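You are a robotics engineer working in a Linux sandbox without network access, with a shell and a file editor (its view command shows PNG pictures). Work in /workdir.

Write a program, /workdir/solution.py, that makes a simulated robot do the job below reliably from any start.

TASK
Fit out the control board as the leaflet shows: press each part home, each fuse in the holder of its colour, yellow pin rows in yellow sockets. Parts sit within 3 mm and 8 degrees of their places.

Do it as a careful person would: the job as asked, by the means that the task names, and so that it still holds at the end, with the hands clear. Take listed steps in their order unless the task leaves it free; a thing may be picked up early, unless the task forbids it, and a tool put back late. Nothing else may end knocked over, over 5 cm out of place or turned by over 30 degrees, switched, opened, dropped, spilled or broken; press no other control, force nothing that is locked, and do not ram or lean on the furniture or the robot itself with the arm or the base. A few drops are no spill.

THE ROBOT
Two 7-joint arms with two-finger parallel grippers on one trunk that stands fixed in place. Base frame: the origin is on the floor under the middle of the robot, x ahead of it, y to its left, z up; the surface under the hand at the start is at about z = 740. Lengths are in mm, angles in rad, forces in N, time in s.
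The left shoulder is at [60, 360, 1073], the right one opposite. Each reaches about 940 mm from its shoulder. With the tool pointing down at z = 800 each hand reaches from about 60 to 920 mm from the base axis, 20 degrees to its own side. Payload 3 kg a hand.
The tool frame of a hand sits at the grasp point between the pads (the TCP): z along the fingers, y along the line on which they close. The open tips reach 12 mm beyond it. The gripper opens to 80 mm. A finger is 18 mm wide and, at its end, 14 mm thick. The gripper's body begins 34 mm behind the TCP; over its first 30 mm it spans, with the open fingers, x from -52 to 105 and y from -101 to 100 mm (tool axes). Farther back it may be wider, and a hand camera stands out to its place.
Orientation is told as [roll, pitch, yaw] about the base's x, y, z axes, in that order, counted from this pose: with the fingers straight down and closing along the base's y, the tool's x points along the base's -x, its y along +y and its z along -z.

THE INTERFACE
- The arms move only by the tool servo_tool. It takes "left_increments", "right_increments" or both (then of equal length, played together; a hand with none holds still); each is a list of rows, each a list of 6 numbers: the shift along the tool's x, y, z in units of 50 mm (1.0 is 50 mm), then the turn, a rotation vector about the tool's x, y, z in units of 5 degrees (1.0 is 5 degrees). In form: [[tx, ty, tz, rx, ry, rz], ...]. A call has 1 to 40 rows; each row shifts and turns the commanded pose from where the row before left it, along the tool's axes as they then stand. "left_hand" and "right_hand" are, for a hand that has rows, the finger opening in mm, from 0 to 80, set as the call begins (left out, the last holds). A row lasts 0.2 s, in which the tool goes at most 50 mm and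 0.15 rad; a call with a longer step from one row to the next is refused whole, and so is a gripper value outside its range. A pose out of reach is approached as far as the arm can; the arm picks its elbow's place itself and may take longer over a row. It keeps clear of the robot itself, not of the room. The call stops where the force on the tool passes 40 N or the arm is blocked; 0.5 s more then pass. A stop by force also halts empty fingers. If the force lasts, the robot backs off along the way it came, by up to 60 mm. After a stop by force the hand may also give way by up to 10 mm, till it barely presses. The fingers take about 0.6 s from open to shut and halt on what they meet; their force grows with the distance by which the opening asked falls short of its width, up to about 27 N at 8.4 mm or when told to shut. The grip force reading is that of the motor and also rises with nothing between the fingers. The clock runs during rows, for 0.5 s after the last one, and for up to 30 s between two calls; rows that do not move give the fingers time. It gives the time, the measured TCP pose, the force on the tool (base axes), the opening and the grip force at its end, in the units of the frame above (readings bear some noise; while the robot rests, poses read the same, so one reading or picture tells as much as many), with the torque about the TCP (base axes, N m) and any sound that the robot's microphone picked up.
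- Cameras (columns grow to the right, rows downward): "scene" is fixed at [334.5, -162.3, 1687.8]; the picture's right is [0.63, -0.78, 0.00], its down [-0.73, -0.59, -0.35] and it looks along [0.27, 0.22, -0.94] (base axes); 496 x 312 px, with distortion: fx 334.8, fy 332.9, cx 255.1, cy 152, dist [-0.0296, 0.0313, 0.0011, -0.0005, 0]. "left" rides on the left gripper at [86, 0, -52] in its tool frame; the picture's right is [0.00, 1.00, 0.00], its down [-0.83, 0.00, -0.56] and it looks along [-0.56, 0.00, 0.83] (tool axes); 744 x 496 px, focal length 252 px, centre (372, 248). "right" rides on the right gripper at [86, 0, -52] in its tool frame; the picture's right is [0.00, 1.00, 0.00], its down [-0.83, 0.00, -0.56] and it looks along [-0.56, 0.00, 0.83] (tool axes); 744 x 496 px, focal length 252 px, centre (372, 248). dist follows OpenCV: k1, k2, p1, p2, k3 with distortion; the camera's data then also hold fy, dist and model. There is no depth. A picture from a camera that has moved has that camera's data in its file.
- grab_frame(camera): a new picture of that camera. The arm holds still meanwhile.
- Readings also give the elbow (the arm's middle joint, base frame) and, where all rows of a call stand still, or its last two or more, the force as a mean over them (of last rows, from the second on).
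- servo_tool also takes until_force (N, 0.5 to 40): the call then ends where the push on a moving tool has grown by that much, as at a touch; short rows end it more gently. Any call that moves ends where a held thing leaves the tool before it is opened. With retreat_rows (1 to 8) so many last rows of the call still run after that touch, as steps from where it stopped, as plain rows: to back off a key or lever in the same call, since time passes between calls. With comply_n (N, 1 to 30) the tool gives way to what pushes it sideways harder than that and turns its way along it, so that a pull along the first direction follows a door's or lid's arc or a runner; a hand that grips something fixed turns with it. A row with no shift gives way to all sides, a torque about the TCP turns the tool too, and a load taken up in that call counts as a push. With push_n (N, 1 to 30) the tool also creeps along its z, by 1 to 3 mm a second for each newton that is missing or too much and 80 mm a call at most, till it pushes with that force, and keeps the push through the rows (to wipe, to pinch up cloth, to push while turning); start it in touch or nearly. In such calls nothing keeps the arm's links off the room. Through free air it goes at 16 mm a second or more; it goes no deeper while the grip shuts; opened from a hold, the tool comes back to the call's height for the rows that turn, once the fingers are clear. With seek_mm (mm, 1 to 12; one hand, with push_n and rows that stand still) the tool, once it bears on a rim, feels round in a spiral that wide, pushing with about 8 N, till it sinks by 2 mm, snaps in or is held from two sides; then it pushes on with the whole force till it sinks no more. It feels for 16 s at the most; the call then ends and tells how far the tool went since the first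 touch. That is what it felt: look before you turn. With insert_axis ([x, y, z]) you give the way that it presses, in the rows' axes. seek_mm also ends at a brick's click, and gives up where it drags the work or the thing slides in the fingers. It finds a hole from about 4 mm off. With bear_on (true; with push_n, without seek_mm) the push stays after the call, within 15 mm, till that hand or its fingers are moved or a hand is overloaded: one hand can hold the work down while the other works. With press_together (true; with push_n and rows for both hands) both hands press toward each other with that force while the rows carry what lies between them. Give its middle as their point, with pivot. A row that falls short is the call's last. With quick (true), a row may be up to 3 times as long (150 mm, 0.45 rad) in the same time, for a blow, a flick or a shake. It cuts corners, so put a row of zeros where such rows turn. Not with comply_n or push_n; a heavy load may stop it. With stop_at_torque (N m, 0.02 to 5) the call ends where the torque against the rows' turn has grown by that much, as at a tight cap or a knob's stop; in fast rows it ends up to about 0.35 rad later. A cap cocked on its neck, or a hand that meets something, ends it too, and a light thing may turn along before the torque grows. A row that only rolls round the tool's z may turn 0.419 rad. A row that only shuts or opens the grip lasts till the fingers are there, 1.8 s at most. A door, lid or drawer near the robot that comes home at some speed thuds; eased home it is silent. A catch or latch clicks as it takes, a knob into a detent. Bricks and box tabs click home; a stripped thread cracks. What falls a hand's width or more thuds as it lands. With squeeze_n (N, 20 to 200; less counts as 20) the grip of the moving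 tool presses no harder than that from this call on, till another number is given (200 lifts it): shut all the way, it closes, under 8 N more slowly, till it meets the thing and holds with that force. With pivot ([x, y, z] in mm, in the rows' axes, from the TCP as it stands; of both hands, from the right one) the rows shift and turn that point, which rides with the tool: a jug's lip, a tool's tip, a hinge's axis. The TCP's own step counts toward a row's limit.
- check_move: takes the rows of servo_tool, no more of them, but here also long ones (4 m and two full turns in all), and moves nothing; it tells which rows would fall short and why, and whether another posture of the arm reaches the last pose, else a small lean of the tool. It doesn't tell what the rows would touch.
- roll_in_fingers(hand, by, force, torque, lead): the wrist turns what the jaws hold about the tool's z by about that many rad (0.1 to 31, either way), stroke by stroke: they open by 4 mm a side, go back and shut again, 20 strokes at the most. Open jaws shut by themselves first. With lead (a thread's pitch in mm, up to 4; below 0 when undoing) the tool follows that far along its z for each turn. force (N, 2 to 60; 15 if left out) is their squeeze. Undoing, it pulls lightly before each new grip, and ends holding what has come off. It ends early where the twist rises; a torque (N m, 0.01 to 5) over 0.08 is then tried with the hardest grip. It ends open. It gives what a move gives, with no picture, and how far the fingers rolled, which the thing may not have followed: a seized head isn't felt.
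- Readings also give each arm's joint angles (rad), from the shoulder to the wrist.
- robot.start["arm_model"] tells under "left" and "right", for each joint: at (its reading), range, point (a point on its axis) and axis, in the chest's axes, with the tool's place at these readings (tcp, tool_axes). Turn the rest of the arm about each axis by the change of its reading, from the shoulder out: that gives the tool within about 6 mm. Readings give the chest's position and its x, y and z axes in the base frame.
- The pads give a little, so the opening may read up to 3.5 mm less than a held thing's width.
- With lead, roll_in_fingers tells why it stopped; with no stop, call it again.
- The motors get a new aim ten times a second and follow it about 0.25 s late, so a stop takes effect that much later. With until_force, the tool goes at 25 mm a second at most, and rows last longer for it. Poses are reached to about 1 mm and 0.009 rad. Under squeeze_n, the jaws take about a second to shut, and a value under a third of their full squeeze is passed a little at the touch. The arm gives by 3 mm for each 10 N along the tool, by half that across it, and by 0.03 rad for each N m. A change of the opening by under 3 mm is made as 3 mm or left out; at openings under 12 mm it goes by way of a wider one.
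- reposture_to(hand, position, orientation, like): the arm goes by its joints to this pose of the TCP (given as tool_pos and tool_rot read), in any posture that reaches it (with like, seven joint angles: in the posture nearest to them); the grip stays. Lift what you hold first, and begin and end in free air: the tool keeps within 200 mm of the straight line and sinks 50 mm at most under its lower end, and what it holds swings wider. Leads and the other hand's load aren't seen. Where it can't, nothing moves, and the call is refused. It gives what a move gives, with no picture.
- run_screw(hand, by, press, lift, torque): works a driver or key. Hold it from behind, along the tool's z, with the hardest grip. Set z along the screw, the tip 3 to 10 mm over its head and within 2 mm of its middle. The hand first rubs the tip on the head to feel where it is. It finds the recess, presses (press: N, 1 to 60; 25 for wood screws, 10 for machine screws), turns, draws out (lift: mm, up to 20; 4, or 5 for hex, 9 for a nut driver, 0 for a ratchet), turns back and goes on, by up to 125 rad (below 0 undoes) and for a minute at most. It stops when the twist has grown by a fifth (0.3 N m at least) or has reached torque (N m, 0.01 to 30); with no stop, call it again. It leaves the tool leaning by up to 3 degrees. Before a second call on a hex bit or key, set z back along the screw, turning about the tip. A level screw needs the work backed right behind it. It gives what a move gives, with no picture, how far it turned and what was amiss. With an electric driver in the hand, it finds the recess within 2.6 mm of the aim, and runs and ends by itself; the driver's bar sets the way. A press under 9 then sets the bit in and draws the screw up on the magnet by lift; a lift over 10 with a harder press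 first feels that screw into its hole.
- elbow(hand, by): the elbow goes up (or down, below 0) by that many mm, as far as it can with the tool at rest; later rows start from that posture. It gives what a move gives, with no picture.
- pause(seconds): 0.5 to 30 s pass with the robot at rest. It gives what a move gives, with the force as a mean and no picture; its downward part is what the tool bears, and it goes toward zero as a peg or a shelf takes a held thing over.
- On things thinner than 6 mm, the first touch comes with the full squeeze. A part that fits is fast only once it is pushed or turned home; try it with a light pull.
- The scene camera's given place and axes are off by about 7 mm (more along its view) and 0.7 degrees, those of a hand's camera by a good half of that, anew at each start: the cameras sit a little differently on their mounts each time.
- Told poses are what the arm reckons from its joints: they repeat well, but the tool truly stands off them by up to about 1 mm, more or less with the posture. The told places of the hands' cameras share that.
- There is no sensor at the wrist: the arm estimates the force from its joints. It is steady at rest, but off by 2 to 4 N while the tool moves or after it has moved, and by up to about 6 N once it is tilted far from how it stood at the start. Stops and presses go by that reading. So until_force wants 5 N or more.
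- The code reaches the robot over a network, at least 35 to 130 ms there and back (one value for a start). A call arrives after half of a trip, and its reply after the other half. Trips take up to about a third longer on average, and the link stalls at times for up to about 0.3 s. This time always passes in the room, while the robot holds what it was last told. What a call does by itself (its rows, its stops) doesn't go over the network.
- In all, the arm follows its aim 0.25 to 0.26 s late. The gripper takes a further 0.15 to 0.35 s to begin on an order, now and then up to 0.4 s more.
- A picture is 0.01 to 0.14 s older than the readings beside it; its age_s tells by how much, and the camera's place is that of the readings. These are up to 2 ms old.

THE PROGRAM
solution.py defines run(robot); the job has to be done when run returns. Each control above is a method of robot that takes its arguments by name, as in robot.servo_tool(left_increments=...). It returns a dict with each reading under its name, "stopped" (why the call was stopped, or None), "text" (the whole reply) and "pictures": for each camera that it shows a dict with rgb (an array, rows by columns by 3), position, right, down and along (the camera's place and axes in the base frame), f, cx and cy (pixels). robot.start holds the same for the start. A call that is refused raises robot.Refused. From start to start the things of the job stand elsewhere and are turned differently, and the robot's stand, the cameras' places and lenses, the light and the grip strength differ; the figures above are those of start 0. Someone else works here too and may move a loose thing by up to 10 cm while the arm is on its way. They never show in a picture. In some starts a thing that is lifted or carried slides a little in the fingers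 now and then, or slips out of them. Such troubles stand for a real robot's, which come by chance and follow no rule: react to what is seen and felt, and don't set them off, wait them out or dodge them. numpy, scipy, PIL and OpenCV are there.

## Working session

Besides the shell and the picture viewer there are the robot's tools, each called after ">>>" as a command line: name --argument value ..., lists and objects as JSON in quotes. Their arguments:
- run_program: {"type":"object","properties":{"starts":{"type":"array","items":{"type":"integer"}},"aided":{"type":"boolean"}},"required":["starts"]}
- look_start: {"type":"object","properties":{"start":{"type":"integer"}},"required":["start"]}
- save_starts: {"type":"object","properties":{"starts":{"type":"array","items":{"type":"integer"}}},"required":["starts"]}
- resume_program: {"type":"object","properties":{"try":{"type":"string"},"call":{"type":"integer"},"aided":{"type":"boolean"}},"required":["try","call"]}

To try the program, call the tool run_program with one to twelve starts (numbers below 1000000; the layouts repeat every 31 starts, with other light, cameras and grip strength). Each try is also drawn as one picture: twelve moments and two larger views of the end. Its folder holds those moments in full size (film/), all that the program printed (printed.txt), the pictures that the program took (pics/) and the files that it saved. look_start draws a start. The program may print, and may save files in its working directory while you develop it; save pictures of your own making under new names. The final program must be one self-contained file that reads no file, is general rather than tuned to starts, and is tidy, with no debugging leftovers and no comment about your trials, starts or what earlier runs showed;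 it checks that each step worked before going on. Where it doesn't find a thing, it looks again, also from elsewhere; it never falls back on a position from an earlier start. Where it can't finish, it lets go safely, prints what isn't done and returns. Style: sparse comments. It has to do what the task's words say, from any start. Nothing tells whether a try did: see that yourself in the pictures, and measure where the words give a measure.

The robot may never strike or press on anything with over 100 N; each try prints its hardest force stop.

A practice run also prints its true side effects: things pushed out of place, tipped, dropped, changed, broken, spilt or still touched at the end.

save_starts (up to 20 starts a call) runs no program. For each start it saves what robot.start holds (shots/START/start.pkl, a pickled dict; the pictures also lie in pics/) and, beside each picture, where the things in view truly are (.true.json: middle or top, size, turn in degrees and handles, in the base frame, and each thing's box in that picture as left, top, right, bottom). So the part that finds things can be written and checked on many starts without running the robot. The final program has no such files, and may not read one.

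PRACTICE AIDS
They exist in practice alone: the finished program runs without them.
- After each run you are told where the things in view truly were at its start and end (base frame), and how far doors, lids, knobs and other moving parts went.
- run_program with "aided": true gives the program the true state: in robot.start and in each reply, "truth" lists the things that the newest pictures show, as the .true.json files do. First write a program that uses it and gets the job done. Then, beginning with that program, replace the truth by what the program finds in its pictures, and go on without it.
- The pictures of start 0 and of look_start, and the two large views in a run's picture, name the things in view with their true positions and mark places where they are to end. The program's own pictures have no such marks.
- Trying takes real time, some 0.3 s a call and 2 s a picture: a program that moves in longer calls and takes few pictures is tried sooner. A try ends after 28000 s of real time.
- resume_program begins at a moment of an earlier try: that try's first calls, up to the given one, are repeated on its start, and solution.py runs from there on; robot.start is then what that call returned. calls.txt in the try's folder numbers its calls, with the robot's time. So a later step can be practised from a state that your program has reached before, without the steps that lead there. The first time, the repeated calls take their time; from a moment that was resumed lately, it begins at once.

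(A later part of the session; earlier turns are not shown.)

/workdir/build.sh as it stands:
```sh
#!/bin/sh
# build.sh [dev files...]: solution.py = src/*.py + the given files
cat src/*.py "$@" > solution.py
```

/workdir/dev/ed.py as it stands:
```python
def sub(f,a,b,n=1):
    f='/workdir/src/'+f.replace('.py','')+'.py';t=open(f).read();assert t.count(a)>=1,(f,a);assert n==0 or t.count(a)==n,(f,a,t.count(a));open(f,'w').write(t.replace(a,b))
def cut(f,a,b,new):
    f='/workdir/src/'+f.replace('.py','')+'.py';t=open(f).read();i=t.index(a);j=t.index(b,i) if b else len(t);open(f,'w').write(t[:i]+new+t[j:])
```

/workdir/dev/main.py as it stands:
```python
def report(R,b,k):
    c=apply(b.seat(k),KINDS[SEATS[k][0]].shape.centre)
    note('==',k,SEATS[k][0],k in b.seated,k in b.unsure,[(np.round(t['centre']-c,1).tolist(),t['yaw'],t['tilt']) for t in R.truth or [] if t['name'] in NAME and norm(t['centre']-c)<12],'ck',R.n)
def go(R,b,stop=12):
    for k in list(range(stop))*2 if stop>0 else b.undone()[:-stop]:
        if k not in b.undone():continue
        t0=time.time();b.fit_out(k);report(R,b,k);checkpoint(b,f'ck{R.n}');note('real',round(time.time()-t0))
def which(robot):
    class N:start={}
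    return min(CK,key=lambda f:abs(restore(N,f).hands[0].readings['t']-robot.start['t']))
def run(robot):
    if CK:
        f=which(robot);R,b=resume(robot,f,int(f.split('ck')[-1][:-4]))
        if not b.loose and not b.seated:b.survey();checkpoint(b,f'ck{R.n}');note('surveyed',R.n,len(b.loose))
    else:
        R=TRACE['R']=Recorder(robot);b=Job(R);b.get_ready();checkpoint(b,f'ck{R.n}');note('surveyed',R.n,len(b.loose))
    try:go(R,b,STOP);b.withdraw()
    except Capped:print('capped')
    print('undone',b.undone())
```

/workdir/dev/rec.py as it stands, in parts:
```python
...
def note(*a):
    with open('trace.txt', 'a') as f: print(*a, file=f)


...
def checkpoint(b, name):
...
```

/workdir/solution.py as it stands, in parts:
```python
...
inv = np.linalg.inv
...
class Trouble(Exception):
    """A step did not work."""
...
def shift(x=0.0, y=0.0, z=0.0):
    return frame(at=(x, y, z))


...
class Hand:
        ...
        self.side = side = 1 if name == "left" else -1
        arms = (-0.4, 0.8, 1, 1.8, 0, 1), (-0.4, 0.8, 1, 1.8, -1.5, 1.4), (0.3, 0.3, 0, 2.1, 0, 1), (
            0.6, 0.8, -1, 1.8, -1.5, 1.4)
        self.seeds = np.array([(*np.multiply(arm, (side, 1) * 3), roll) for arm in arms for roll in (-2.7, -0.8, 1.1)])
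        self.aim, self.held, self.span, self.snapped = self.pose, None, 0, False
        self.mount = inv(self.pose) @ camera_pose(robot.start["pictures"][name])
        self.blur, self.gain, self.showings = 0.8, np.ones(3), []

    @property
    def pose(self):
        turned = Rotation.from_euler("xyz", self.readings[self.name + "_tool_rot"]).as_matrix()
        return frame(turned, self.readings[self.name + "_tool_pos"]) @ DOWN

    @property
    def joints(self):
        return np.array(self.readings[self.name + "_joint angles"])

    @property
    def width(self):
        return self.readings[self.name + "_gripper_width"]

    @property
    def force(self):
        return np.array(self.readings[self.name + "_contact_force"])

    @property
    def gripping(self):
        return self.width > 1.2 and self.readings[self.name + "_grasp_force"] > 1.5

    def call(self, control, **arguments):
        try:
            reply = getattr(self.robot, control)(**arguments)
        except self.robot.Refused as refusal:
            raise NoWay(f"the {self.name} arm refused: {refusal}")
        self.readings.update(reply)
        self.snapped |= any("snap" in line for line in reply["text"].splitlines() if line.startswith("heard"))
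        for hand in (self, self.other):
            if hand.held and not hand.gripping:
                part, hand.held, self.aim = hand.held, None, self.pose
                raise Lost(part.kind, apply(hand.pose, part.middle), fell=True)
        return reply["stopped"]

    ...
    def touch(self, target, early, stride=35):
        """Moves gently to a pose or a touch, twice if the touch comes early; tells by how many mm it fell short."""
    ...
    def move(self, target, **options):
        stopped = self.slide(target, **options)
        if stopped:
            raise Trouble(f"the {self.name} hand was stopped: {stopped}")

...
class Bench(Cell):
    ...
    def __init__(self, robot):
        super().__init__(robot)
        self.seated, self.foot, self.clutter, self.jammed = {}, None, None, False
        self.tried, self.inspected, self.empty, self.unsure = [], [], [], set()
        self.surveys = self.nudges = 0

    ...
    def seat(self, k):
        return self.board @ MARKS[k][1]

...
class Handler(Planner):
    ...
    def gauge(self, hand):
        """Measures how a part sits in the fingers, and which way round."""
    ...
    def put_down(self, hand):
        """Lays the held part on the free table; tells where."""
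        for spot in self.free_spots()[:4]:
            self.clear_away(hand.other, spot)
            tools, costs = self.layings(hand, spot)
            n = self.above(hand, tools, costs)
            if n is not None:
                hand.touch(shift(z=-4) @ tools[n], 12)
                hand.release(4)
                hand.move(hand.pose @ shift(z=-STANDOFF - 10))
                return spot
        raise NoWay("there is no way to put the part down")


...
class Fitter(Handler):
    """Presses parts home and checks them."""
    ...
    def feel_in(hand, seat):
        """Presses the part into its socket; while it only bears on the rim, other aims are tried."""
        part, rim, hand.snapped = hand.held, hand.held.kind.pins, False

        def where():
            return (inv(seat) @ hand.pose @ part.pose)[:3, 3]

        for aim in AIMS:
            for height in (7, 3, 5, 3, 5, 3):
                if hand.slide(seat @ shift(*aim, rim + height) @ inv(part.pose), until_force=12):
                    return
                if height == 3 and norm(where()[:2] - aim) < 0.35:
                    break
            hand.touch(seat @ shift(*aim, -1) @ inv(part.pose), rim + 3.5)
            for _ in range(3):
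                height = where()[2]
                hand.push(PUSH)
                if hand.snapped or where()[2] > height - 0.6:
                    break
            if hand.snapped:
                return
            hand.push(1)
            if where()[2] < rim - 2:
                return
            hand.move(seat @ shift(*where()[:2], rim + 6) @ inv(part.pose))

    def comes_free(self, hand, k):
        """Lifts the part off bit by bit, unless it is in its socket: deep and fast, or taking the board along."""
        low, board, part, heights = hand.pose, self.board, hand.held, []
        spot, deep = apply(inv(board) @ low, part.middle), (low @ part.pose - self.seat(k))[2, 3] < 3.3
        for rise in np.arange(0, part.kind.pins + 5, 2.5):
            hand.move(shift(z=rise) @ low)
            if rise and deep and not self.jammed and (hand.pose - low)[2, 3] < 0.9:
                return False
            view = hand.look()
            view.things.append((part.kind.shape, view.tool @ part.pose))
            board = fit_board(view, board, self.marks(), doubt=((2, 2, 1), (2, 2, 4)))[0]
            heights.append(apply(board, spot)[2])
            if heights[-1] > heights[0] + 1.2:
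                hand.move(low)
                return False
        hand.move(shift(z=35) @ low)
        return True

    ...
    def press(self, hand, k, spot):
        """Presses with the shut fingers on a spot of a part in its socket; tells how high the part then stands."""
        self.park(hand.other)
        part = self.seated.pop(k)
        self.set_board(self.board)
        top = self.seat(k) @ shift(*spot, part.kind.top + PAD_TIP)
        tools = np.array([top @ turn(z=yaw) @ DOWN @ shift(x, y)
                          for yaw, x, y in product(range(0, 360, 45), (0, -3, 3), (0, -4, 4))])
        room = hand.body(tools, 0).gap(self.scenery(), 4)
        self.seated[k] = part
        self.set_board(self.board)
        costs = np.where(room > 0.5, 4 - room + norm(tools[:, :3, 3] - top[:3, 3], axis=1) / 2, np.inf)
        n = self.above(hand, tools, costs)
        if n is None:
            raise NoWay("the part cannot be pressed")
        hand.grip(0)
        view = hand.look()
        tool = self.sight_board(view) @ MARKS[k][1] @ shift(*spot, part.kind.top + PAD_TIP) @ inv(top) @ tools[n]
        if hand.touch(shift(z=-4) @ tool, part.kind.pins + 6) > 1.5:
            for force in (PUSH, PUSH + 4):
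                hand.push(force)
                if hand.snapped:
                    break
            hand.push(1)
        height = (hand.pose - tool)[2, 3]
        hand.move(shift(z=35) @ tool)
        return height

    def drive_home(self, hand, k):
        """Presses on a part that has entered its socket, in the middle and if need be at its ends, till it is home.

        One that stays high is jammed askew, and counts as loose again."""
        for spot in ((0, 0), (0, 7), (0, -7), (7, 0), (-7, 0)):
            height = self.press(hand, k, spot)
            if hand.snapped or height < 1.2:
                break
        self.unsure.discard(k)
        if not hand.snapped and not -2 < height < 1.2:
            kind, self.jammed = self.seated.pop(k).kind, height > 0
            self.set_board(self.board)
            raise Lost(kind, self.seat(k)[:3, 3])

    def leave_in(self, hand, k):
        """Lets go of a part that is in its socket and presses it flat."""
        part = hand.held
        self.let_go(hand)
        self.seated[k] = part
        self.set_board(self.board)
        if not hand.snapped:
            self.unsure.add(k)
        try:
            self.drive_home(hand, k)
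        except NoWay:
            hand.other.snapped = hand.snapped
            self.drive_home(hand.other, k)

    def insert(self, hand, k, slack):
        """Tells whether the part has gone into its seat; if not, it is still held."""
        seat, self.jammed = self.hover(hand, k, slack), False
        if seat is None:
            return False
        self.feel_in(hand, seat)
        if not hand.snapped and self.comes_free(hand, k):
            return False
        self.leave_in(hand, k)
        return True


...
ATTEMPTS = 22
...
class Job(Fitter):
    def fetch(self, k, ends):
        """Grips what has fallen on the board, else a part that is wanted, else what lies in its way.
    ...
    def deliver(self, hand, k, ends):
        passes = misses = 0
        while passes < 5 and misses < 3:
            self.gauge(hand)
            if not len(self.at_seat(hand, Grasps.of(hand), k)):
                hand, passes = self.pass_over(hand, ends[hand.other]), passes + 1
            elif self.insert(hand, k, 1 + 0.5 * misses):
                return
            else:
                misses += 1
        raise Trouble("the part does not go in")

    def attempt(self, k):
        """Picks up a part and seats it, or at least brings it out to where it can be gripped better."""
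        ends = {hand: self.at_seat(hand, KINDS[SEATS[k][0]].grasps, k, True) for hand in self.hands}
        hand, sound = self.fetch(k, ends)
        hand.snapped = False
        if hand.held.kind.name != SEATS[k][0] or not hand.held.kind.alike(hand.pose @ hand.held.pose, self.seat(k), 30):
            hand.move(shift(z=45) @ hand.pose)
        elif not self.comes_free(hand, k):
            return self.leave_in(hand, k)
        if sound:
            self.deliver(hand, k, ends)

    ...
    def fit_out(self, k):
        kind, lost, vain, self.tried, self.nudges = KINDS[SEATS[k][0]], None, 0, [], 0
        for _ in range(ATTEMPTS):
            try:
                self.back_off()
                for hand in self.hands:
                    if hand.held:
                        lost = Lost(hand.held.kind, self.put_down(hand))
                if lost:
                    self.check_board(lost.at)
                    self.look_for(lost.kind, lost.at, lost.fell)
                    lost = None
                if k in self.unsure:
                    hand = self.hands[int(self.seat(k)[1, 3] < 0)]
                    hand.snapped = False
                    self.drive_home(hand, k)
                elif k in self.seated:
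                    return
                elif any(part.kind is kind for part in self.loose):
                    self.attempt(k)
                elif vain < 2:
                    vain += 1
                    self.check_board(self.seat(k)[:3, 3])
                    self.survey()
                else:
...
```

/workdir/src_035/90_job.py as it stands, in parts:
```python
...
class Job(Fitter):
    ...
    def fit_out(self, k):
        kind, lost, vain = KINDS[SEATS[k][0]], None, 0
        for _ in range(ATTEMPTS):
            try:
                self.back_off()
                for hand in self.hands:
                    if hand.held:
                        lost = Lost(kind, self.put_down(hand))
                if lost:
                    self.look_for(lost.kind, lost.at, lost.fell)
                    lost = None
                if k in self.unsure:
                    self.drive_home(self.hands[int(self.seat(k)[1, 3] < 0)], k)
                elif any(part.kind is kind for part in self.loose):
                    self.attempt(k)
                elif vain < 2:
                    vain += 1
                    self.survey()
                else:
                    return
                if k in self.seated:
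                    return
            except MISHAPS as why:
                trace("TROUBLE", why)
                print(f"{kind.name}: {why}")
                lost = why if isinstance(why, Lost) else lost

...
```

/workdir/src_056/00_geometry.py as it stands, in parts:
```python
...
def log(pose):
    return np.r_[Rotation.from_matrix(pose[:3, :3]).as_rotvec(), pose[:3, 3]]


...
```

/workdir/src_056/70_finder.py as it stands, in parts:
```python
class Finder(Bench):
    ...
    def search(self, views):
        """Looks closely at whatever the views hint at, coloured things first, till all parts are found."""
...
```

```bash
cd /workdir; export OMP_NUM_THREADS=1; python3 - <<'EOF'
exec(open('/workdir/dev/ed.py').read())
sub('45_hands','''    def call(self, control, **arguments):
''','''    @property
    def hold_changed(self):
        """Whether the pads have slid off onto other faces of the held part."""
        return abs(self.width + 1 - self.span) > 2

    @property
    def snapped(self):
        """Whether a snap has been heard since this was last cleared; the hands share it."""
        return self.readings["snapped"]

    @snapped.setter
    def snapped(self, heard):
        self.readings["snapped"] = heard

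    def call(self, control, **arguments):
''')
sub('60_bench','self.jammed','self.doubted')
sub('85_seating','not self.jammed and','not self.doubted and')
sub('85_seating','''            hand.move(seat @ shift(*where()[:2], rim + 6) @ inv(part.pose))
''','''            hand.move(seat @ shift(*where()[:2], rim + 6) @ inv(part.pose))
            if hand.hold_changed:
                return
''')
sub('85_seating','One that stays high is jammed askew, and counts as loose again.','One that does not snap in may sit askew or beside its socket: it counts as loose till a pull shows it fast.')
sub('85_seating','''        if not hand.snapped and not -2 < height < 1.2:
            kind, self.jammed = self.seated.pop(k).kind, height > 0
''','''        if not hand.snapped and not (self.doubted and -2 < height < 1.2):
            kind, self.doubted = self.seated.pop(k).kind, height > -2
''')
sub('85_seating','''            hand.other.snapped = hand.snapped
''','')
sub('85_seating','seat, self.jammed = self.hover','seat, self.doubted = self.hover')
sub('90_job','''        hand, sound = self.fetch(k, ends)
        hand.snapped = False
''','''        hand, sound = self.fetch(k, ends)
''')
sub('90_job','''                    hand = self.hands[int(self.seat(k)[1, 3] < 0)]
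                    hand.snapped = False
                    self.drive_home(hand, k)
''','''                    self.drive_home(self.hands[int(self.seat(k)[1, 3] < 0)], k)
''')
sub('90_job','''        for _ in range(ATTEMPTS):
''','''        self.hands[0].snapped = self.doubted = False
        for _ in range(ATTEMPTS):
''')
sub('90_job','''            self.gauge(hand)
''','''            self.gauge(hand)
            if hand.hold_changed:
                raise Trouble("the part has shifted between the pads")
''')
EOF
python3 final.py | tail -2; diff final_056.py solution.py; sed -n 1,200p dev/rec.py | grep -n -A14 "^def resume\|^def restore"; grep "==" runs/046_start{12,15,19,28,13}/trace.txt | awk '{print $1,$3,$4,$NF}' | tr '\n' ';' | sed 's/runs\///g; s/\/trace.txt:[0-9]*//g' | cut -c1-1800
```

```text
never read set()
long [] lines 2667 []
834a835,848
>     @property
>     def hold_changed(self):
>         """Whether the pads have slid off onto other faces of the held part."""
>         return abs(self.width + 1 - self.span) > 2
> 
>     @property
>     def snapped(self):
>         """Whether a snap has been heard since this was last cleared; the hands share it."""
>         return self.readings["snapped"]
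> 
>     @snapped.setter
>     def snapped(self, heard):
>         self.readings["snapped"] = heard
> 
1218c1232
<         self.seated, self.foot, self.clutter, self.jammed = {}, None, None, False
---
>         self.seated, self.foot, self.clutter, self.doubted = {}, None, None, False
2423a2438,2439
>             if hand.hold_changed:
>                 return
2431c2447
<             if rise and deep and not self.jammed and (hand.pose - low)[2, 3] < 0.9:
---
>             if rise and deep and not self.doubted and (hand.pose - low)[2, 3] < 0.9:
2479c2495
<         One that stays high is jammed askew, and counts as loose again."""
---
>         One that does not snap in may sit askew or beside its socket: it counts as loose till a pull shows it fast."""
2485,2486c2501,2502
<         if not hand.snapped and not -2 < height < 1.2:
<             kind, self.jammed = self.seated.pop(k).kind, height > 0
---
>         if not hand.snapped and not (self.doubted and -2 < height < 1.2):
>             kind, self.doubted = self.seated.pop(k).kind, height > -2
2501d2516
<             hand.other.snapped = hand.snapped
2506c2521
<         seat, self.jammed = self.hover(hand, k, slack), False
---
>         seat, self.doubted = self.hover(hand, k, slack), False
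2555a2571,2572
>             if hand.hold_changed:
>                 raise Trouble("the part has shifted between the pads")
2568d2584
<         hand.snapped = False
2582a2599
>         self.hands[0].snapped = self.doubted = False
2594,2596c2611
<                     hand = self.hands[int(self.seat(k)[1, 3] < 0)]
<                     hand.snapped = False
<                     self.drive_home(hand, k)
---
>                     self.drive_home(self.hands[int(self.seat(k)[1, 3] < 0)], k)
51:def restore(R, path):
52-    class U(pickle.Unpickler):
53-        def persistent_load(s, i): return R if i == 'R' else KINDS[i[1:]] if i[0] == 'K' else globals()[i[1:]]
54-    b = U(open(path, 'rb')).load()
55-    b.hands[0].readings.update(R.start)
56-    for h in b.hands: h.showings = []
57-    for key, v in dict(inspected=[np.zeros(3)], empty=[], surveys=1, unsure=set()).items(): b.__dict__.setdefault(key, v)
58-    for p in b.loose: p.__dict__.setdefault('lead', 0)
59-    return b
60-
61-
62-def picture(views, things, name, at, size=70, sc=4):
63-    out = []
64-    for v in views:
65-        u = v.project(at).astype(int); lo = u - size
--
101:def resume(robot, path, n):
102-    R = TRACE['R'] = Recorder(robot); R.n = n
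103-    return R, restore(R, path)
046_start12== driver True 358;046_start12== driver True 440;046_start12== driver True 503;046_start12== driver True 620;046_start12== radio True 705;046_start12== red fuse 772;046_start12== blue fuse 857;046_start12== relay True 951;046_start12== display True 1011;046_start12== plug True 1075;046_start12== plug True 1138;046_start12== plug True 1202;046_start15== driver True 286;046_start15== driver True 364;046_start15== driver True 426;046_start15== driver True 504;046_start15== radio True 611;046_start15== red fuse 671;046_start15== blue fuse 759;046_start15== relay True 851;046_start15== display True 891;046_start15== plug True 953;046_start15== plug True 1013;046_start15== plug True 1075;046_start19== driver True 261;046_start19== driver True 323;046_start19== driver True 435;046_start19== driver True 519;046_start19== radio True 564;046_start19== red fuse 625;046_start19== blue fuse 782;046_start19== relay True 843;046_start19== display True 913;046_start19== plug True 968;046_start19== plug True 1093;046_start19== plug True 1189;046_start28== driver True 373;046_start28== driver True 491;046_start28== driver True 555;046_start28== driver True 635;046_start28== radio True 679;046_start28== red fuse 744;046_start28== blue fuse 814;046_start28== relay True 872;046_start28== display True 911;046_start28== plug True 970;046_start28== plug True 1032;046_start28== plug True 1104;046_start13== driver True 315;046_start13== driver True 381;046_start13== driver True 519;046_start13== driver True 657;046_start13== radio True 700;046_start13== red fuse 756;046_start13== blue fuse 822;046_start13== relay True 899;046_start13== display True 993;046_start13== plug True 1054;046_start13== plug True 1141;046_start13== plug True 1204;
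```

```bash
cd /workdir; export OMP_NUM_THREADS=1; cp solution.py final_057.py; rm -rf src_057; cp -r src src_057
cat > dev/e_beside.py <<'EOF'
_hover=Fitter.hover
INJ={0:(2.6,0),2:(-2.6,1.5),4:(2.6,2),8:(-2.6,0),1:'hold'}
def hover(self,hand,k,slack):
    seat=_hover(self,hand,k,slack)
    if seat is not None and k in INJ:
        d=INJ.pop(k);note('inject',k,d)
        if d=='hold':hand.span+=3;d=(1.4,0)
        seat=seat@shift(*d)
    return seat
Fitter.hover=hover
def go(R,b,stop=12):
    for k in (0,1,2,4,8):
        b.fit_out(k);report(R,b,k);checkpoint(b,f'ck{R.n}')
STOP=12;CK=[]
EOF
./build.sh dev/rec.py dev/main.py dev/e_beside.py; python3 -m py_compile solution.py; tail -3 solution.py; grep -n -A4 "^def note" dev/rec.py
```

```text
    for k in (0,1,2,4,8):
        b.fit_out(k);report(R,b,k);checkpoint(b,f'ck{R.n}')
STOP=12;CK=[]
9:def note(*a):
10-    with open('trace.txt', 'a') as f: print(*a, file=f)
11-
12-
13-class Capped(BaseException): pass
```

>>> run_program --starts '[9,10,21,16]' --aided true

```text
start 9: the program ran to its end; ended at 1220 s after 764 calls; force stops 0; side effects: none; picture: runs/057_start9/film.png
truly, at the start (base frame, mm): stepper driver middle [709.0, 62.0, 761.0], turned 55.0 degrees; stepper driver middle [636.0, 137.0, 761.0], turned -141.0 degrees; stepper driver middle [742.0, 175.0, 747.0], turned 3.0 degrees; stepper driver middle [755.0, 232.0, 747.0], turned -3.0 degrees; radio module middle [744.0, -41.0, 747.0], turned 34.0 degrees; display module middle [639.0, 106.0, 762.0], turned 21.0 degrees; red blade fuse middle [646.0, -175.0, 756.0], turned 44.0 degrees; blue blade fuse middle [601.0, -253.0, 756.0], turned 51.0 degrees; heater relay middle [468.0, -285.0, 748.0], turned 62.0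 degrees; terminal plug middle [500.0, -43.0, 760.0], turned 140.0 degrees; terminal plug middle [591.0, -292.0, 760.0], turned -55.0 degrees; terminal plug middle [451.0, -125.0, 746.0], turned -2.0 degrees; teal t-shirt middle [592.0, -533.0, 784.0], its own corners (two of the hem, then the upper outer ends) [[600.0, -627.0, 743.0], [573.0, -523.0, 742.0], [721.0, -614.0, 752.0], [533.0, -602.0, 741.0]], the middle of its top edge [625.0, -423.0, 745.0], 12% lying open; control board middle [605.0, -40.0, 765.0], turned -90.0 degrees; control kit board middle [605.0, -40.0, 753.0], turned -90.0 degrees; controller leaflet middle [887.0, -46.0, 873.0], turned -94.0 degrees
truly, at the end (base frame, mm): stepper driver middle [637.0, 19.0, 779.0], turned -90.0 degrees; stepper driver middle [636.0, 136.0, 761.0], turned -141.0 degrees; stepper driver middle [636.0, -39.0, 779.0], turned -90.0 degrees; stepper driver middle [637.0, -10.0, 779.0], turned -90.0 degrees; radio module middle [634.0, -101.0, 775.0], turned -90.0 degrees; display module middle [582.0, -95.0, 776.0], turned -90.0 degrees; red blade fuse middle [645.0, -175.0, 756.0], turned 44.0 degrees; blue blade fuse middle [601.0, -253.0, 756.0], turned 51.0 degrees; heater relay middle [468.0, -285.0, 748.0], turned 62.0 degrees; terminal plug middle [498.0, -43.0, 760.0], turned 135.0 degrees; terminal plug middle [591.0, -292.0, 760.0], turned -55.0 degrees; terminal plug middle [451.0, -125.0, 746.0], turned -2.0 degrees; teal t-shirt middle [592.0, -533.0, 784.0], its own corners (two of the hem, then the upper outer ends) [[600.0, -627.0, 743.0], [573.0, -523.0, 742.0], [721.0, -614.0, 752.0], [533.0, -602.0, 741.0]], the middle of its top edge [625.0, -423.0, 745.0], 12% lying open; control board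 middle [605.0, -41.0, 765.0], turned -90.0 degrees; control kit board middle [605.0, -40.0, 753.0], turned -90.0 degrees
the driver slipped out at [552. -31. 803.]
undone [3, 5, 6, 7, 9, 10, 11]

start 10: the program ran to its end; ended at 1329 s after 775 calls; force stops 1, the hardest at 40 N; side effects: none; picture: runs/057_start10/film.png
truly, at the start (base frame, mm): stepper driver middle [757.0, 279.0, 761.0], turned 140.0 degrees; stepper driver middle [664.0, 260.0, 761.0], turned -23.0 degrees; stepper driver middle [667.0, 317.0, 761.0], turned 41.0 degrees; stepper driver middle [753.0, 88.0, 761.0], turned 93.0 degrees; radio module middle [796.0, 184.0, 747.0], turned 74.0 degrees; display module middle [706.0, 365.0, 747.0], turned -84.0 degrees; red blade fuse middle [737.0, -55.0, 756.0], turned 149.0 degrees; blue blade fuse middle [690.0, -165.0, 756.0], turned -179.0 degrees; heater relay middle [490.0, -27.0, 748.0], turned -86.0 degrees; terminal plug middle [529.0, -158.0, 751.0], turned -70.0 degrees; terminal plug middle [596.0, -241.0, 746.0], turned -70.0 degrees; terminal plug middle [599.0, -148.0, 760.0], turned -111.0 degrees; teal t-shirt middle [642.0, -433.0, 784.0], its own corners (two of the hem, then the upper outer ends) [[651.0, -527.0, 743.0], [623.0, -423.0, 742.0], [771.0, -514.0, 752.0], [583.0, -502.0, 741.0]], the middle of its top edge [675.0, -323.0, 745.0], 12% lying open; control board middle [655.0, 60.0, 765.0], turned -90.0 degrees; control kit board middle [655.0, 60.0, 753.0], turned -90.0 degrees
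truly, at the end (base frame, mm): stepper driver middle [686.0, 90.0, 779.0], turned -90.0 degrees; stepper driver middle [664.0, 260.0, 761.0], turned -23.0 degrees; stepper driver middle [686.0, 61.0, 779.0], turned -90.0 degrees; stepper driver middle [687.0, 119.0, 779.0], turned -90.0 degrees; radio module middle [685.0, -1.0, 775.0], turned -90.0 degrees; display module middle [630.0, 11.0, 773.0], turned -92.0 degrees; red blade fuse middle [737.0, -55.0, 756.0], turned 149.0 degrees; blue blade fuse middle [690.0, -166.0, 756.0], turned -179.0 degrees; heater relay middle [490.0, -27.0, 748.0], turned -86.0 degrees; terminal plug middle [529.0, -158.0, 751.0], turned -70.0 degrees; terminal plug middle [596.0, -241.0, 746.0], turned -70.0 degrees; terminal plug middle [599.0, -148.0, 760.0], turned -111.0 degrees; teal t-shirt middle [642.0, -433.0, 784.0], its own corners (two of the hem, then the upper outer ends) [[651.0, -527.0, 743.0], [623.0, -423.0, 742.0], [771.0, -514.0, 752.0], [583.0, -502.0, 741.0]], the middle of its top edge [675.0, -323.0, 745.0], 12% lying open; control board middle [655.0, 59.0, 765.0], turned -90.0 degrees; control kit board middle [655.0, 60.0, 753.0], turned -90.0 degrees
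the display has to be found anew at [632.   6. 774.]
undone [3, 5, 6, 7, 9, 10, 11]

start 21: the program ran to its end; ended at 1324 s after 784 calls; force stops 0; side effects: none; picture: runs/057_start21/film.png
truly, at the start (base frame, mm): stepper driver middle [697.0, 212.0, 750.0], turned 142.0 degrees; stepper driver middle [705.0, -34.0, 761.0], turned -177.0 degrees; stepper driver middle [686.0, 60.0, 761.0], turned -1.0 degrees; stepper driver middle [707.0, 28.0, 761.0], turned 160.0 degrees; radio module middle [695.0, 131.0, 761.0], turned 143.0 degrees; display module middle [639.0, 81.0, 761.0], turned -108.0 degrees; red blade fuse middle [698.0, -187.0, 756.0], turned 121.0 degrees; blue blade fuse middle [580.0, -389.0, 742.0], turned -57.0 degrees; heater relay middle [501.0, -395.0, 748.0], turned -116.0 degrees; terminal plug middle [731.0, -275.0, 751.0], turned 168.0 degrees; terminal plug middle [513.0, -292.0, 760.0], turned -165.0 degrees; terminal plug middle [514.0, -259.0, 760.0], turned 18.0 degrees; control board middle [605.0, -90.0, 765.0], turned -90.0 degrees; control kit board middle [605.0, -90.0, 753.0], turned -90.0 degrees; controller leaflet middle [848.0, -34.0, 873.0], turned -90.0 degrees; teal t-shirt middle [592.0, -583.0, 784.0], its own corners (two of the hem, then the upper outer ends) [[601.0, -677.0, 743.0], [573.0, -573.0, 742.0], [721.0, -664.0, 752.0], [533.0, -652.0, 741.0]], the middle of its top edge [625.0, -473.0, 745.0], 12% lying open
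truly, at the end (base frame, mm): stepper driver middle [637.0, -88.0, 779.0], turned -90.0 degrees; stepper driver middle [637.0, -30.0, 779.0], turned -90.0 degrees; stepper driver middle [686.0, 60.0, 761.0], turned -1.0 degrees; stepper driver middle [637.0, -59.0, 779.0], turned -90.0 degrees; radio module middle [634.0, -150.0, 775.0], turned -90.0 degrees; display module middle [582.0, -144.0, 776.0], turned -90.0 degrees; red blade fuse middle [698.0, -187.0, 756.0], turned 121.0 degrees; blue blade fuse middle [580.0, -389.0, 742.0], turned -57.0 degrees; heater relay middle [501.0, -395.0, 748.0], turned -116.0 degrees; terminal plug middle [731.0, -275.0, 751.0], turned 168.0 degrees; terminal plug middle [513.0, -292.0, 760.0], turned -165.0 degrees; terminal plug middle [514.0, -259.0, 760.0], turned 18.0 degrees; teal t-shirt middle [592.0, -583.0, 784.0], its own corners (two of the hem, then the upper outer ends) [[601.0, -677.0, 743.0], [573.0, -573.0, 742.0], [721.0, -664.0, 752.0], [533.0, -652.0, 741.0]], the middle of its top edge [625.0, -473.0, 745.0], 12% lying open; control board middle [605.0, -90.0, 765.0], turned -90.0 degrees; control kit board middle [605.0, -90.0, 753.0], turned -90.0 degrees
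the radio slipped out at [520.  89. 832.]
the other hand cannot take the part
the display slipped out at [462. -38. 816.]
undone [3, 5, 6, 7, 9, 10, 11]

start 16: the program ran to its end; ended at 1155 s after 739 calls; force stops 0; side effects: none; picture: runs/057_start16/film.png
truly, at the start (base frame, mm): stepper driver middle [756.0, 233.0, 761.0], turned -62.0 degrees; stepper driver middle [756.0, 14.0, 761.0], turned -20.0 degrees; stepper driver middle [727.0, 163.0, 761.0], turned 99.0 degrees; stepper driver middle [786.0, 301.0, 747.0], turned 141.0 degrees; radio module middle [669.0, -135.0, 762.0], turned 167.0 degrees; display module middle [687.0, 305.0, 747.0], turned 16.0 degrees; red blade fuse middle [747.0, -63.0, 756.0], turned -123.0 degrees; blue blade fuse middle [567.0, -169.0, 756.0], turned 3.0 degrees; heater relay middle [584.0, -196.0, 762.0], turned -92.0 degrees; terminal plug middle [630.0, -175.0, 760.0], turned -114.0 degrees; terminal plug middle [756.0, -289.0, 748.0], turned 162.0 degrees; terminal plug middle [727.0, -208.0, 760.0], turned -45.0 degrees; control board middle [655.0, 10.0, 765.0], turned -90.0 degrees; control kit board middle [655.0, 10.0, 753.0], turned -90.0 degrees; controller leaflet middle [892.0, 7.0, 873.0], turned -92.0 degrees; teal t-shirt middle [642.0, -483.0, 784.0], its own corners (two of the hem, then the upper outer ends) [[650.0, -577.0, 743.0], [623.0, -473.0, 742.0], [771.0, -564.0, 752.0], [583.0, -552.0, 741.0]], the middle of its top edge [675.0, -373.0, 745.0], 12% lying open
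truly, at the end (base frame, mm): stepper driver middle [687.0, 11.0, 779.0], turned -90.0 degrees; stepper driver middle [686.0, 40.0, 779.0], turned -90.0 degrees; stepper driver middle [727.0, 163.0, 761.0], turned 99.0 degrees; stepper driver middle [686.0, 69.0, 779.0], turned -90.0 degrees; radio module middle [684.0, -51.0, 775.0], turned -90.0 degrees; display module middle [632.0, -45.0, 776.0], turned -90.0 degrees; red blade fuse middle [747.0, -64.0, 756.0], turned -123.0 degrees; blue blade fuse middle [566.0, -169.0, 756.0], turned 3.0 degrees; heater relay middle [584.0, -196.0, 762.0], turned -92.0 degrees; terminal plug middle [630.0, -175.0, 760.0], turned -114.0 degrees; terminal plug middle [756.0, -289.0, 748.0], turned 162.0 degrees; terminal plug middle [726.0, -208.0, 760.0], turned -45.0 degrees; teal t-shirt middle [642.0, -483.0, 784.0], its own corners (two of the hem, then the upper outer ends) [[650.0, -577.0, 743.0], [623.0, -473.0, 742.0], [771.0, -564.0, 752.0], [583.0, -552.0, 741.0]], the middle of its top edge [675.0, -373.0, 745.0], 12% lying open
the driver has to be found anew at [755. 234. 761.]
the driver has to be found anew at [687.  12. 774.]
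the other hand cannot take the part
undone [3, 5, 6, 7, 9, 10, 11]
```

```bash
cd /workdir; grep -E "inject|==| push | fast | risen | after |TROUBLE| route | inspect | grip " runs/057_start10/trace.txt | awk '/inject 8/{p=1} p' | cut -c1-190; echo; grep -E "inject|==| push | fast | risen | after |TROUBLE| inspect | grip " runs/057_start16/trace.txt | awk '/inject 2/{p=1} /inject 4/{p=0} p' | cut -c1-170; echo; for s in 9 10 21 16; do grep -E "inject| push | fast " runs/057_start$s/trace.txt | awk '/inject/{printf "\n%s: ",$0;next} /fast/{printf "FAST ";next} {printf "%s ", ($0~/True/)?"snap":"no"}'; done
```

```text
inject 8 (-2.6, 0)
698 push (0, 0) [0.25 0.1  8.47] [-0.17 -0.01  0.17] [-0.08  0.33 -1.81] [ 5.4  2.3 29.2] False 35.8
702 risen 0.0 0.0 [ 0.09 -0.19 -0.14  0.07 -0.02  0.18]
703 fast 0.5 [ 1.8  2.6 -1.9]
714 !! servo_tool stopped in row 2 (right hand): the force on the tool passed its limit at 40 N (the readings are from after the stop); the commanded pose is now the measured one []
717 after 1.64 | true [-0.2  2.2  0.9] 0.0
729 after -0.47 | true [-0.9  2.4  0.1] 0.0
729 TROUBLE the display has to be found anew at [632.   6. 774.]
739 inspect [632.   6. 772.] display 1.87 629.97 | true [-2.5  0.1  1. ] 0.0
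739 route 8 display 9.65 right [632.   8. 773.] 0.0 True
747 grip 21.0 22.13 31.5 False
750 risen 0.0 0.0 [ 0.05 -0.18  0.09  0.03 -0.68  0.88]
753 risen 1.8 -0.17 [ 0.11 -0.15  0.06 -0.34 -0.6   0.76]
756 risen 4.2 1.07 [-0.41 -0.7   0.5   0.73 -0.27  1.31]
759 risen 7.5 1.44 [-0.41 -0.85  0.5   1.38 -0.28  1.54]
774 after -0.6 | true [4.2 1.7 2. ] 0.0
== 8 display True False [([-1.6, 4.1, -2.2], -92.0, 0)] ck 774

inject 2 (-2.6, 1.5)
447 push (0, 0) [0.33 0.01 9.21] [0.01 0.1  0.71] [-0.16  0.55  0.41] [ 2.4  0.8 28.7] False 12.9
451 risen 0.0 0.0 [ 0.4  -0.07 -0.09  0.14 -0.32  0.52]
452 fast 0.6 [-1.3  1.8 -1. ]
466 after 0.03 | true [1.1 1.6 1.9] 0.0
466 TROUBLE the driver has to be found anew at [687.  12. 774.]
479 inspect [687.  12. 772.] driver 1.04 1000.0 | true [-2.2 -0.7  0.5] -0.0
490 grip 19.6 20.32 30.7 False
493 risen 0.0 0.0 [ 0.59  0.07 -0.04  0.19 -0.15  0.56]
496 risen 2.2 -0.09 [ 0.37 -0.04 -0.01  0.28 -0.41  0.59]
499 risen 4.6 -0.21 [ 0.38 -0.04  0.01  0.28 -0.21  0.47]
502 risen 8.0 0.16 [ 0.62 -0.08 -0.04  0.41 -0.01  0.72]
505 risen 9.9 -0.14 [ 0.45  0.01 -0.06  0.19 -0.23  0.5 ]
529 push (0, 0) [-0.08  0.33  7.94] [-0.38  0.53  5.14] [-0.56 -0.54 -1.08] [ 0.5  0.4 28.3] True 19.6
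541 after 0.02 | true [-0.7 -0.5 -0.3] 0.0
== 2 driver True False [([0.5, -0.7, 0.3], -90.0, 0)] ck 541
549 grip 24.8 25.41 30.5 False


inject 0 (2.6, 0): no snap 
inject 1 hold: snap 
inject 2 (-2.6, 1.5): no snap 
inject 4 (2.6, 2): no snap 
inject 8 (-2.6, 0): no snap 
inject 0 (2.6, 0): no snap 
inject 1 hold: snap 
inject 2 (-2.6, 1.5): no snap 
inject 4 (2.6, 2): no no snap 
inject 8 (-2.6, 0): no FAST 
inject 0 (2.6, 0): no snap 
inject 1 hold: snap 
inject 2 (-2.6, 1.5): no snap 
inject 4 (2.6, 2): no snap 
inject 8 (-2.6, 0): no snap 
inject 0 (2.6, 0): no snap 
inject 1 hold: snap 
inject 2 (-2.6, 1.5): no FAST snap 
inject 4 (2.6, 2): no snap 
inject 8 (-2.6, 0): no snap 
```

```bash
cd /workdir; for d in runs/039_* runs/04[0-6]_* runs/057_*; do [ -f $d/trace.txt ] && grep -E " risen " $d/trace.txt | awk -v d=$(basename $d) '{if($3==0||$3=="-0.0"){if(m>0.8)print d,s; s="";m=0} s=s" "$3"/"$4; if($4>m)m=$4} END{if(m>0.8)print d,s}'; done | cut -c1-110 | tail -30
```

```text
039_start17  0.0/0.11 0.6/0.73 9.3/4.77
039_start3  0.0/-0.02 2.8/1.5
039_start4  0.0/-0.06 -0.1/-0.21 9.0/1.23
039_start4  0.0/0.0 0.4/0.27 3.3/3.1
039_start5  0.0/0.0 -0.2/-0.71 1.8/0.38 8.1/6.3
039_start7  0.0/-0.03 2.0/1.89
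039_start7  0.0/0.03 3.0/2.95
057_start10  0.0/0.0 1.8/-0.17 4.2/1.07 7.5/1.44
```

```bash
cd /workdir; export OMP_NUM_THREADS=1; python3 - <<'EOF'
exec(open('/workdir/dev/ed.py').read())
sub('85_seating','One that does not snap in may sit askew or beside its socket: it counts as loose till a pull shows it fast.','One that does not snap in sits askew or beside its socket, and counts as loose again.')
sub('85_seating','''        if not hand.snapped and not (self.doubted and -2 < height < 1.2):
            kind, self.doubted = self.seated.pop(k).kind, height > -2
''','''        if not hand.snapped:
            kind, self.doubted = self.seated.pop(k).kind, True
''')
sub('85_seating','heights[0] + 1.2:','heights[0] + max(1.2, 0.3 * rise):')
EOF
python3 final.py | tail -2; cp solution.py final_058.py; rm -rf src_058; cp -r src src_058
grep "==" runs/057_start10/trace.txt
N=$(grep "== 4" runs/057_start10/trace.txt | awk '{print $NF}')
cat > dev/e_beside2.py <<EOF
_hover=Fitter.hover;_free=Fitter.comes_free
INJ=[(-2.6,0),'hold'];FAST=[1,1]
def hover(self,hand,k,slack):
    seat=_hover(self,hand,k,slack)
    if seat is not None and INJ:
        d=INJ.pop(0);note('inject',k,d)
        if d=='hold':hand.span+=3;d=(1.5,1.5)
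        seat=seat@shift(*d)
    return seat
def free(self,hand,k):
    if FAST:FAST.pop();note('inject fast');return False
    return _free(self,hand,k)
Fitter.hover=hover;Fitter.comes_free=free
def go(R,b,stop=12):
    for k in (8,):
        b.fit_out(k);report(R,b,k)
STOP=12;CK=['/workdir/runs/057_start10/ck$N.pkl']
EOF
./build.sh dev/rec.py dev/main.py dev/e_beside2.py; python3 -m py_compile solution.py; tail -1 solution.py
```

```text
never read set()
long [] lines 2667 []
== 0 driver True False [([0.7, -0.5, 0.3], -90.0, 0)] ck 362
== 1 driver True False [([0.6, -1.4, 0.3], -90.0, 0)] ck 427
== 2 driver True False [([0.8, -1.1, 0.3], -90.0, 0)] ck 529
== 4 radio True False [([0.6, -1.0, 0.5], -90.0, 0)] ck 644
== 8 display True False [([-1.6, 4.1, -2.2], -92.0, 0)] ck 774
STOP=12;CK=['/workdir/runs/057_start10/ck644.pkl']
```

>>> resume_program --try "057_start10" --call 644 --aided true

```text
start 10: the program ran to its end; ended at 1498 s after 229 calls; force stops 1, the hardest at 66 N; side effects: none; picture: runs/058_start10/film.png
truly, at the start (base frame, mm): stepper driver middle [757.0, 279.0, 761.0], turned 140.0 degrees; stepper driver middle [664.0, 260.0, 761.0], turned -23.0 degrees; stepper driver middle [667.0, 317.0, 761.0], turned 41.0 degrees; stepper driver middle [753.0, 88.0, 761.0], turned 93.0 degrees; radio module middle [796.0, 184.0, 747.0], turned 74.0 degrees; display module middle [706.0, 365.0, 747.0], turned -84.0 degrees; red blade fuse middle [737.0, -55.0, 756.0], turned 149.0 degrees; blue blade fuse middle [690.0, -165.0, 756.0], turned -179.0 degrees; heater relay middle [490.0, -27.0, 748.0], turned -86.0 degrees; terminal plug middle [529.0, -158.0, 751.0], turned -70.0 degrees; terminal plug middle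 [596.0, -241.0, 746.0], turned -70.0 degrees; terminal plug middle [599.0, -148.0, 760.0], turned -111.0 degrees; teal t-shirt middle [642.0, -433.0, 784.0], its own corners (two of the hem, then the upper outer ends) [[651.0, -527.0, 743.0], [623.0, -423.0, 742.0], [771.0, -514.0, 752.0], [583.0, -502.0, 741.0]], the middle of its top edge [675.0, -323.0, 745.0], 12% lying open; control board middle [655.0, 60.0, 765.0], turned -90.0 degrees; control kit board middle [655.0, 60.0, 753.0], turned -90.0 degrees
truly, at the end (base frame, mm): stepper driver middle [687.0, 90.0, 779.0], turned -90.0 degrees; stepper driver middle [664.0, 260.0, 761.0], turned -23.0 degrees; stepper driver middle [687.0, 61.0, 779.0], turned -90.0 degrees; stepper driver middle [687.0, 119.0, 779.0], turned -90.0 degrees; radio module middle [685.0, -1.0, 775.0], turned -90.0 degrees; display module middle [633.0, 5.0, 776.0], turned -90.0 degrees; red blade fuse middle [737.0, -55.0, 756.0], turned 149.0 degrees; blue blade fuse middle [690.0, -166.0, 756.0], turned -179.0 degrees; heater relay middle [490.0, -27.0, 748.0], turned -86.0 degrees; terminal plug middle [529.0, -158.0, 751.0], turned -70.0 degrees; terminal plug middle [596.0, -241.0, 746.0], turned -70.0 degrees; terminal plug middle [599.0, -148.0, 760.0], turned -111.0 degrees; teal t-shirt middle [642.0, -433.0, 784.0], its own corners (two of the hem, then the upper outer ends) [[651.0, -527.0, 743.0], [623.0, -423.0, 742.0], [771.0, -514.0, 752.0], [583.0, -502.0, 741.0]], the middle of its top edge [675.0, -323.0, 745.0], 12% lying open; control board middle [655.0, 59.0, 765.0], turned -90.0 degrees; control kit board middle [655.0, 60.0, 753.0], turned -90.0 degrees
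the display has to be found anew at [632.   6. 774.]
the display has to be found anew at [632.   6. 774.]
the part has shifted between the pads
undone [3, 5, 6, 7, 9, 10, 11]
```

```bash
cd /workdir; grep -B3 -A3 '!!.*limit' runs/058_start10/trace.txt | cut -c1-170; n=$(grep '!!.*limit' runs/058_start10/trace.txt | awk '{print $1}'); grep "^## $n " runs/058_start10/log.txt | cut -c1-300; python3 - <<'EOF'
import glob,re
for f in sorted(glob.glob('/workdir/runs/0[3-5]*/log.txt')):
    if int(f.split('/')[-2][:3])<39:continue
    last=None
    for l in open(f):
        if l.startswith('## '):last=l
        m=re.search(r'passed its limit at (\d+)',l)
        if m and last:
            rows=re.search(r"increments': (\[\[.*?\]\])",last)
            print(f.split('/')[-2],last.split()[1],last.split()[2],m[1],rows and rows[1][:48],re.findall(r"'(until_force|push_n|squeeze_n)': ([\d.]+)",last));last=None
EOF
```

```text
039_start13 1781 servo_tool 40 None [('squeeze_n', '200')]
039_start4 647 servo_tool 40 None [('until_force', '6.0')]
039_start5 536 servo_tool 40 None [('until_force', '6.0')]
039_start5 567 servo_tool 40 None [('until_force', '6.0')]
039_start6 371 servo_tool 40 None [('until_force', '6.0')]
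039_start6 1107 servo_tool 40 None [('until_force', '6.0')]
039_start7 554 servo_tool 40 None [('push_n', '30.0')]
042_start11 960 servo_tool 41 None [('push_n', '30.0')]
042_start11 1007 servo_tool 40 None [('squeeze_n', '200')]
042_start15 762 servo_tool 40 None [('until_force', '6.0')]
042_start16 783 servo_tool 40 None [('push_n', '30.0')]
042_start2 873 servo_tool 40 None [('until_force', '6.0')]
042_start20 443 servo_tool 40 None [('push_n', '30.0')]
042_start20 573 servo_tool 40 None [('until_force', '6.0')]
042_start8 558 servo_tool 40 None [('until_force', '6.0')]
042_start8 765 servo_tool 40 None [('until_force', '6.0')]
046_start18 614 servo_tool 40 None [('until_force', '6.0')]
046_start28 623 servo_tool 52 None [('push_n', '30.0')]
046_start30 421 servo_tool 40 None [('until_force', '8')]
046_start30 764 servo_tool 40 None [('until_force', '6.0')]
057_start10 714 servo_tool 40 None [('push_n', '1')]
058_start10 708 servo_tool 66 None [('until_force', '6.0')]
```

```bash
cd /workdir; awk '$1>=690 && $1<=725' runs/058_start10/trace.txt | cut -c1-170; awk '/^## 705 /{p=1} /^## 711 /{p=0} p' runs/058_start10/log.txt | grep -E "^##|right_tool_pos|right_contact|stopped" | cut -c1-170; echo; awk '$1>=615 && $1<=630' runs/046_start28/trace.txt | cut -c1-150
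```

```text
691 check [ 0.22 -0.1  -0.01] [0.09 0.34 0.02] -1.0 [ 0.36  0.49 14.4 ] | true [ 0.7 -0.4 -0.6] 0.7
691 board [ 0.14 -0.14 -0.06  0.05 -0.39  0.53] [0.49]
691 seat
700 push (0, 0) [0.13 0.49 8.07] [-0.07 -0.43  0.47] [-0.14 -0.17 -1.43] [ 4.7  3.  28.8] False 35.8
701 eased [ 0.01 -2.92 -1.62] [0.  3.7 1.4]
707 before | true [-2.8  1.5 -2.3] 0.0
707 board [ 0.36  0.03 -0.23 -0.08  0.01 -0.2 ] [0.44]
709 pressed 30.0 [0.24 0.69 0.55] [ 4.6  0.9 27.9] False
711 pressed 34.0 [0.14 0.69 0.55] [ 5.1  0.2 32.5] False
715 after -1.25 | true [ 0.9  3.4 -2.5] 0.0
715 TROUBLE the display has to be found anew at [632.   6. 774.]
718 board [ 0.23 -0.02  0.19  0.11  0.39  0.67] [0.61]
725 inspect [632.   6. 772.] display 1.73 572.03 | true [ 0.2 -0.2 -0.3] 0.0
725 route 8 display 9.66 right [631.   9. 773.] 0.0 True
## 705 servo_tool {'right_increments': ([0.0, 0.0, 0.0, 0.0, 0.0, 0.0], 1), 'squeeze_n': 200, 'right_hand': 0.0}
right_tool_pos: [632.3, 5.6, 829.8]
right_contact_force: [1.7, -0.7, -0.1]
## 706 pause {'seconds': 0.5}
right_tool_pos: [632.3, 5.6, 829.8]
right_contact_force: [1.8, -0.6, -0.1]
## 707 grab_frame {'camera': 'right'}
## 708 servo_tool {'right_increments': ([0.26, 0.1, 39.35, -0.14, -0.25, 0.12], 2), 'until_force': 6.0}
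right_tool_pos: [632.7, 6.5, 796.2]
right_contact_force: [2.5, 0.0, 1.0]
stopped in row 2 (right hand): the force on the tool passed its limit at 66 N (the readings are from after the stop); the commanded pose is now the measured one
## 709 servo_tool {'right_increments': ([0.0, 0.0, 0.0, 0.0, 0.0, 0.0], 6), 'push_n': 30.0, 'insert_axis': [0.17, -0.11, 0.98], 'comply_n': 3}
right_tool_pos: [632.4, 6.4, 795.0]
right_contact_force: [4.6, 0.9, 27.9]
## 710 servo_tool {'right_increments': ([0.0, 0.0, 0.0, 0.0, 0.0, 0.0], 6), 'push_n': 30, 'insert_axis': [0.18, -0.11, 0.98], 'comply_n': 3}
right_tool_pos: [632.3, 6.4, 795.0]
right_contact_force: [5.9, 0.9, 30.6]

615 check [ 0. -0.  0.] [ 0. -0.  0.] -1.0 [ 1.86  0.38 21.48] | true [ 0.6 -0.7 -0.7] 0.6
615 board [ 0.02 -0.18  0.05  0.33 -0.19  0.35] [0.4]
615 seat
623 !! servo_tool stopped in row 6 (right hand): the force on the tool passed its limit at 52 N (the readings are from after the stop); the commanded 
623 push (0, 0) [-0.46  0.1   8.26] [-0.21  0.68  6.07] [-0.19 -0.69  0.18] [ 1.3  0.3 -1.1] True 12.7
629 before | true [ 0.   0.6 -0.2] -0.0
629 board [ 0.04 -0.09  0.04 -0.41 -0.38  0.07] [0.31]
```

```bash
cd /workdir; export OMP_NUM_THREADS=1; python3 - <<'EOF'
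exec(open('/workdir/dev/ed.py').read())
sub('85_seating','hand.touch(shift(z=-4) @ tool, part.kind.pins + 6)','hand.touch(shift(z=-4) @ tool, part.kind.pins + 6, 3)')
sub('80_handling','hand.touch(shift(z=-4) @ tools[n], 12)','hand.touch(shift(z=-4) @ tools[n], 12, 3)')
EOF
python3 final.py | tail -2; cp solution.py final_059.py; rm -rf src_059; cp -r src src_059; diff final_056.py solution.py | grep '^>' ; python3 -c "
import random,os,solution
used={int(d.split('start')[1]) for d in os.listdir('runs')}
random.seed(59)
L=[l+31*random.randrange(330,30000) for l in (9,0,2,3,7,8,13,18,22,30)]
print(L,[s in used for s in L])"
```

```text
never read set()
long [] lines 2667 []
>     @property
>     def hold_changed(self):
>         """Whether the pads have slid off onto other faces of the held part."""
>         return abs(self.width + 1 - self.span) > 2
> 
>     @property
>     def snapped(self):
>         """Whether a snap has been heard since this was last cleared; the hands share it."""
>         return self.readings["snapped"]
> 
>     @snapped.setter
>     def snapped(self, heard):
>         self.readings["snapped"] = heard
> 
>         self.seated, self.foot, self.clutter, self.doubted = {}, None, None, False
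>                 hand.touch(shift(z=-4) @ tools[n], 12, 3)
>             if hand.hold_changed:
>                 return
>             if rise and deep and not self.doubted and (hand.pose - low)[2, 3] < 0.9:
>             if heights[-1] > heights[0] + max(1.2, 0.3 * rise):
>         if hand.touch(shift(z=-4) @ tool, part.kind.pins + 6, 3) > 1.5:
>         One that does not snap in sits askew or beside its socket, and counts as loose again."""
>         if not hand.snapped:
>             kind, self.doubted = self.seated.pop(k).kind, True
>         seat, self.doubted = self.hover(hand, k, slack), False
>             if hand.hold_changed:
>                 raise Trouble("the part has shifted between the pads")
>         self.hands[0].snapped = self.doubted = False
>                     self.drive_home(self.hands[int(self.seat(k)[1, 3] < 0)], k)
[237965, 96162, 671028, 477000, 33332, 148560, 870524, 314885, 735900, 33882] [False, False, False, False, False, False, False, False, False, False]
```

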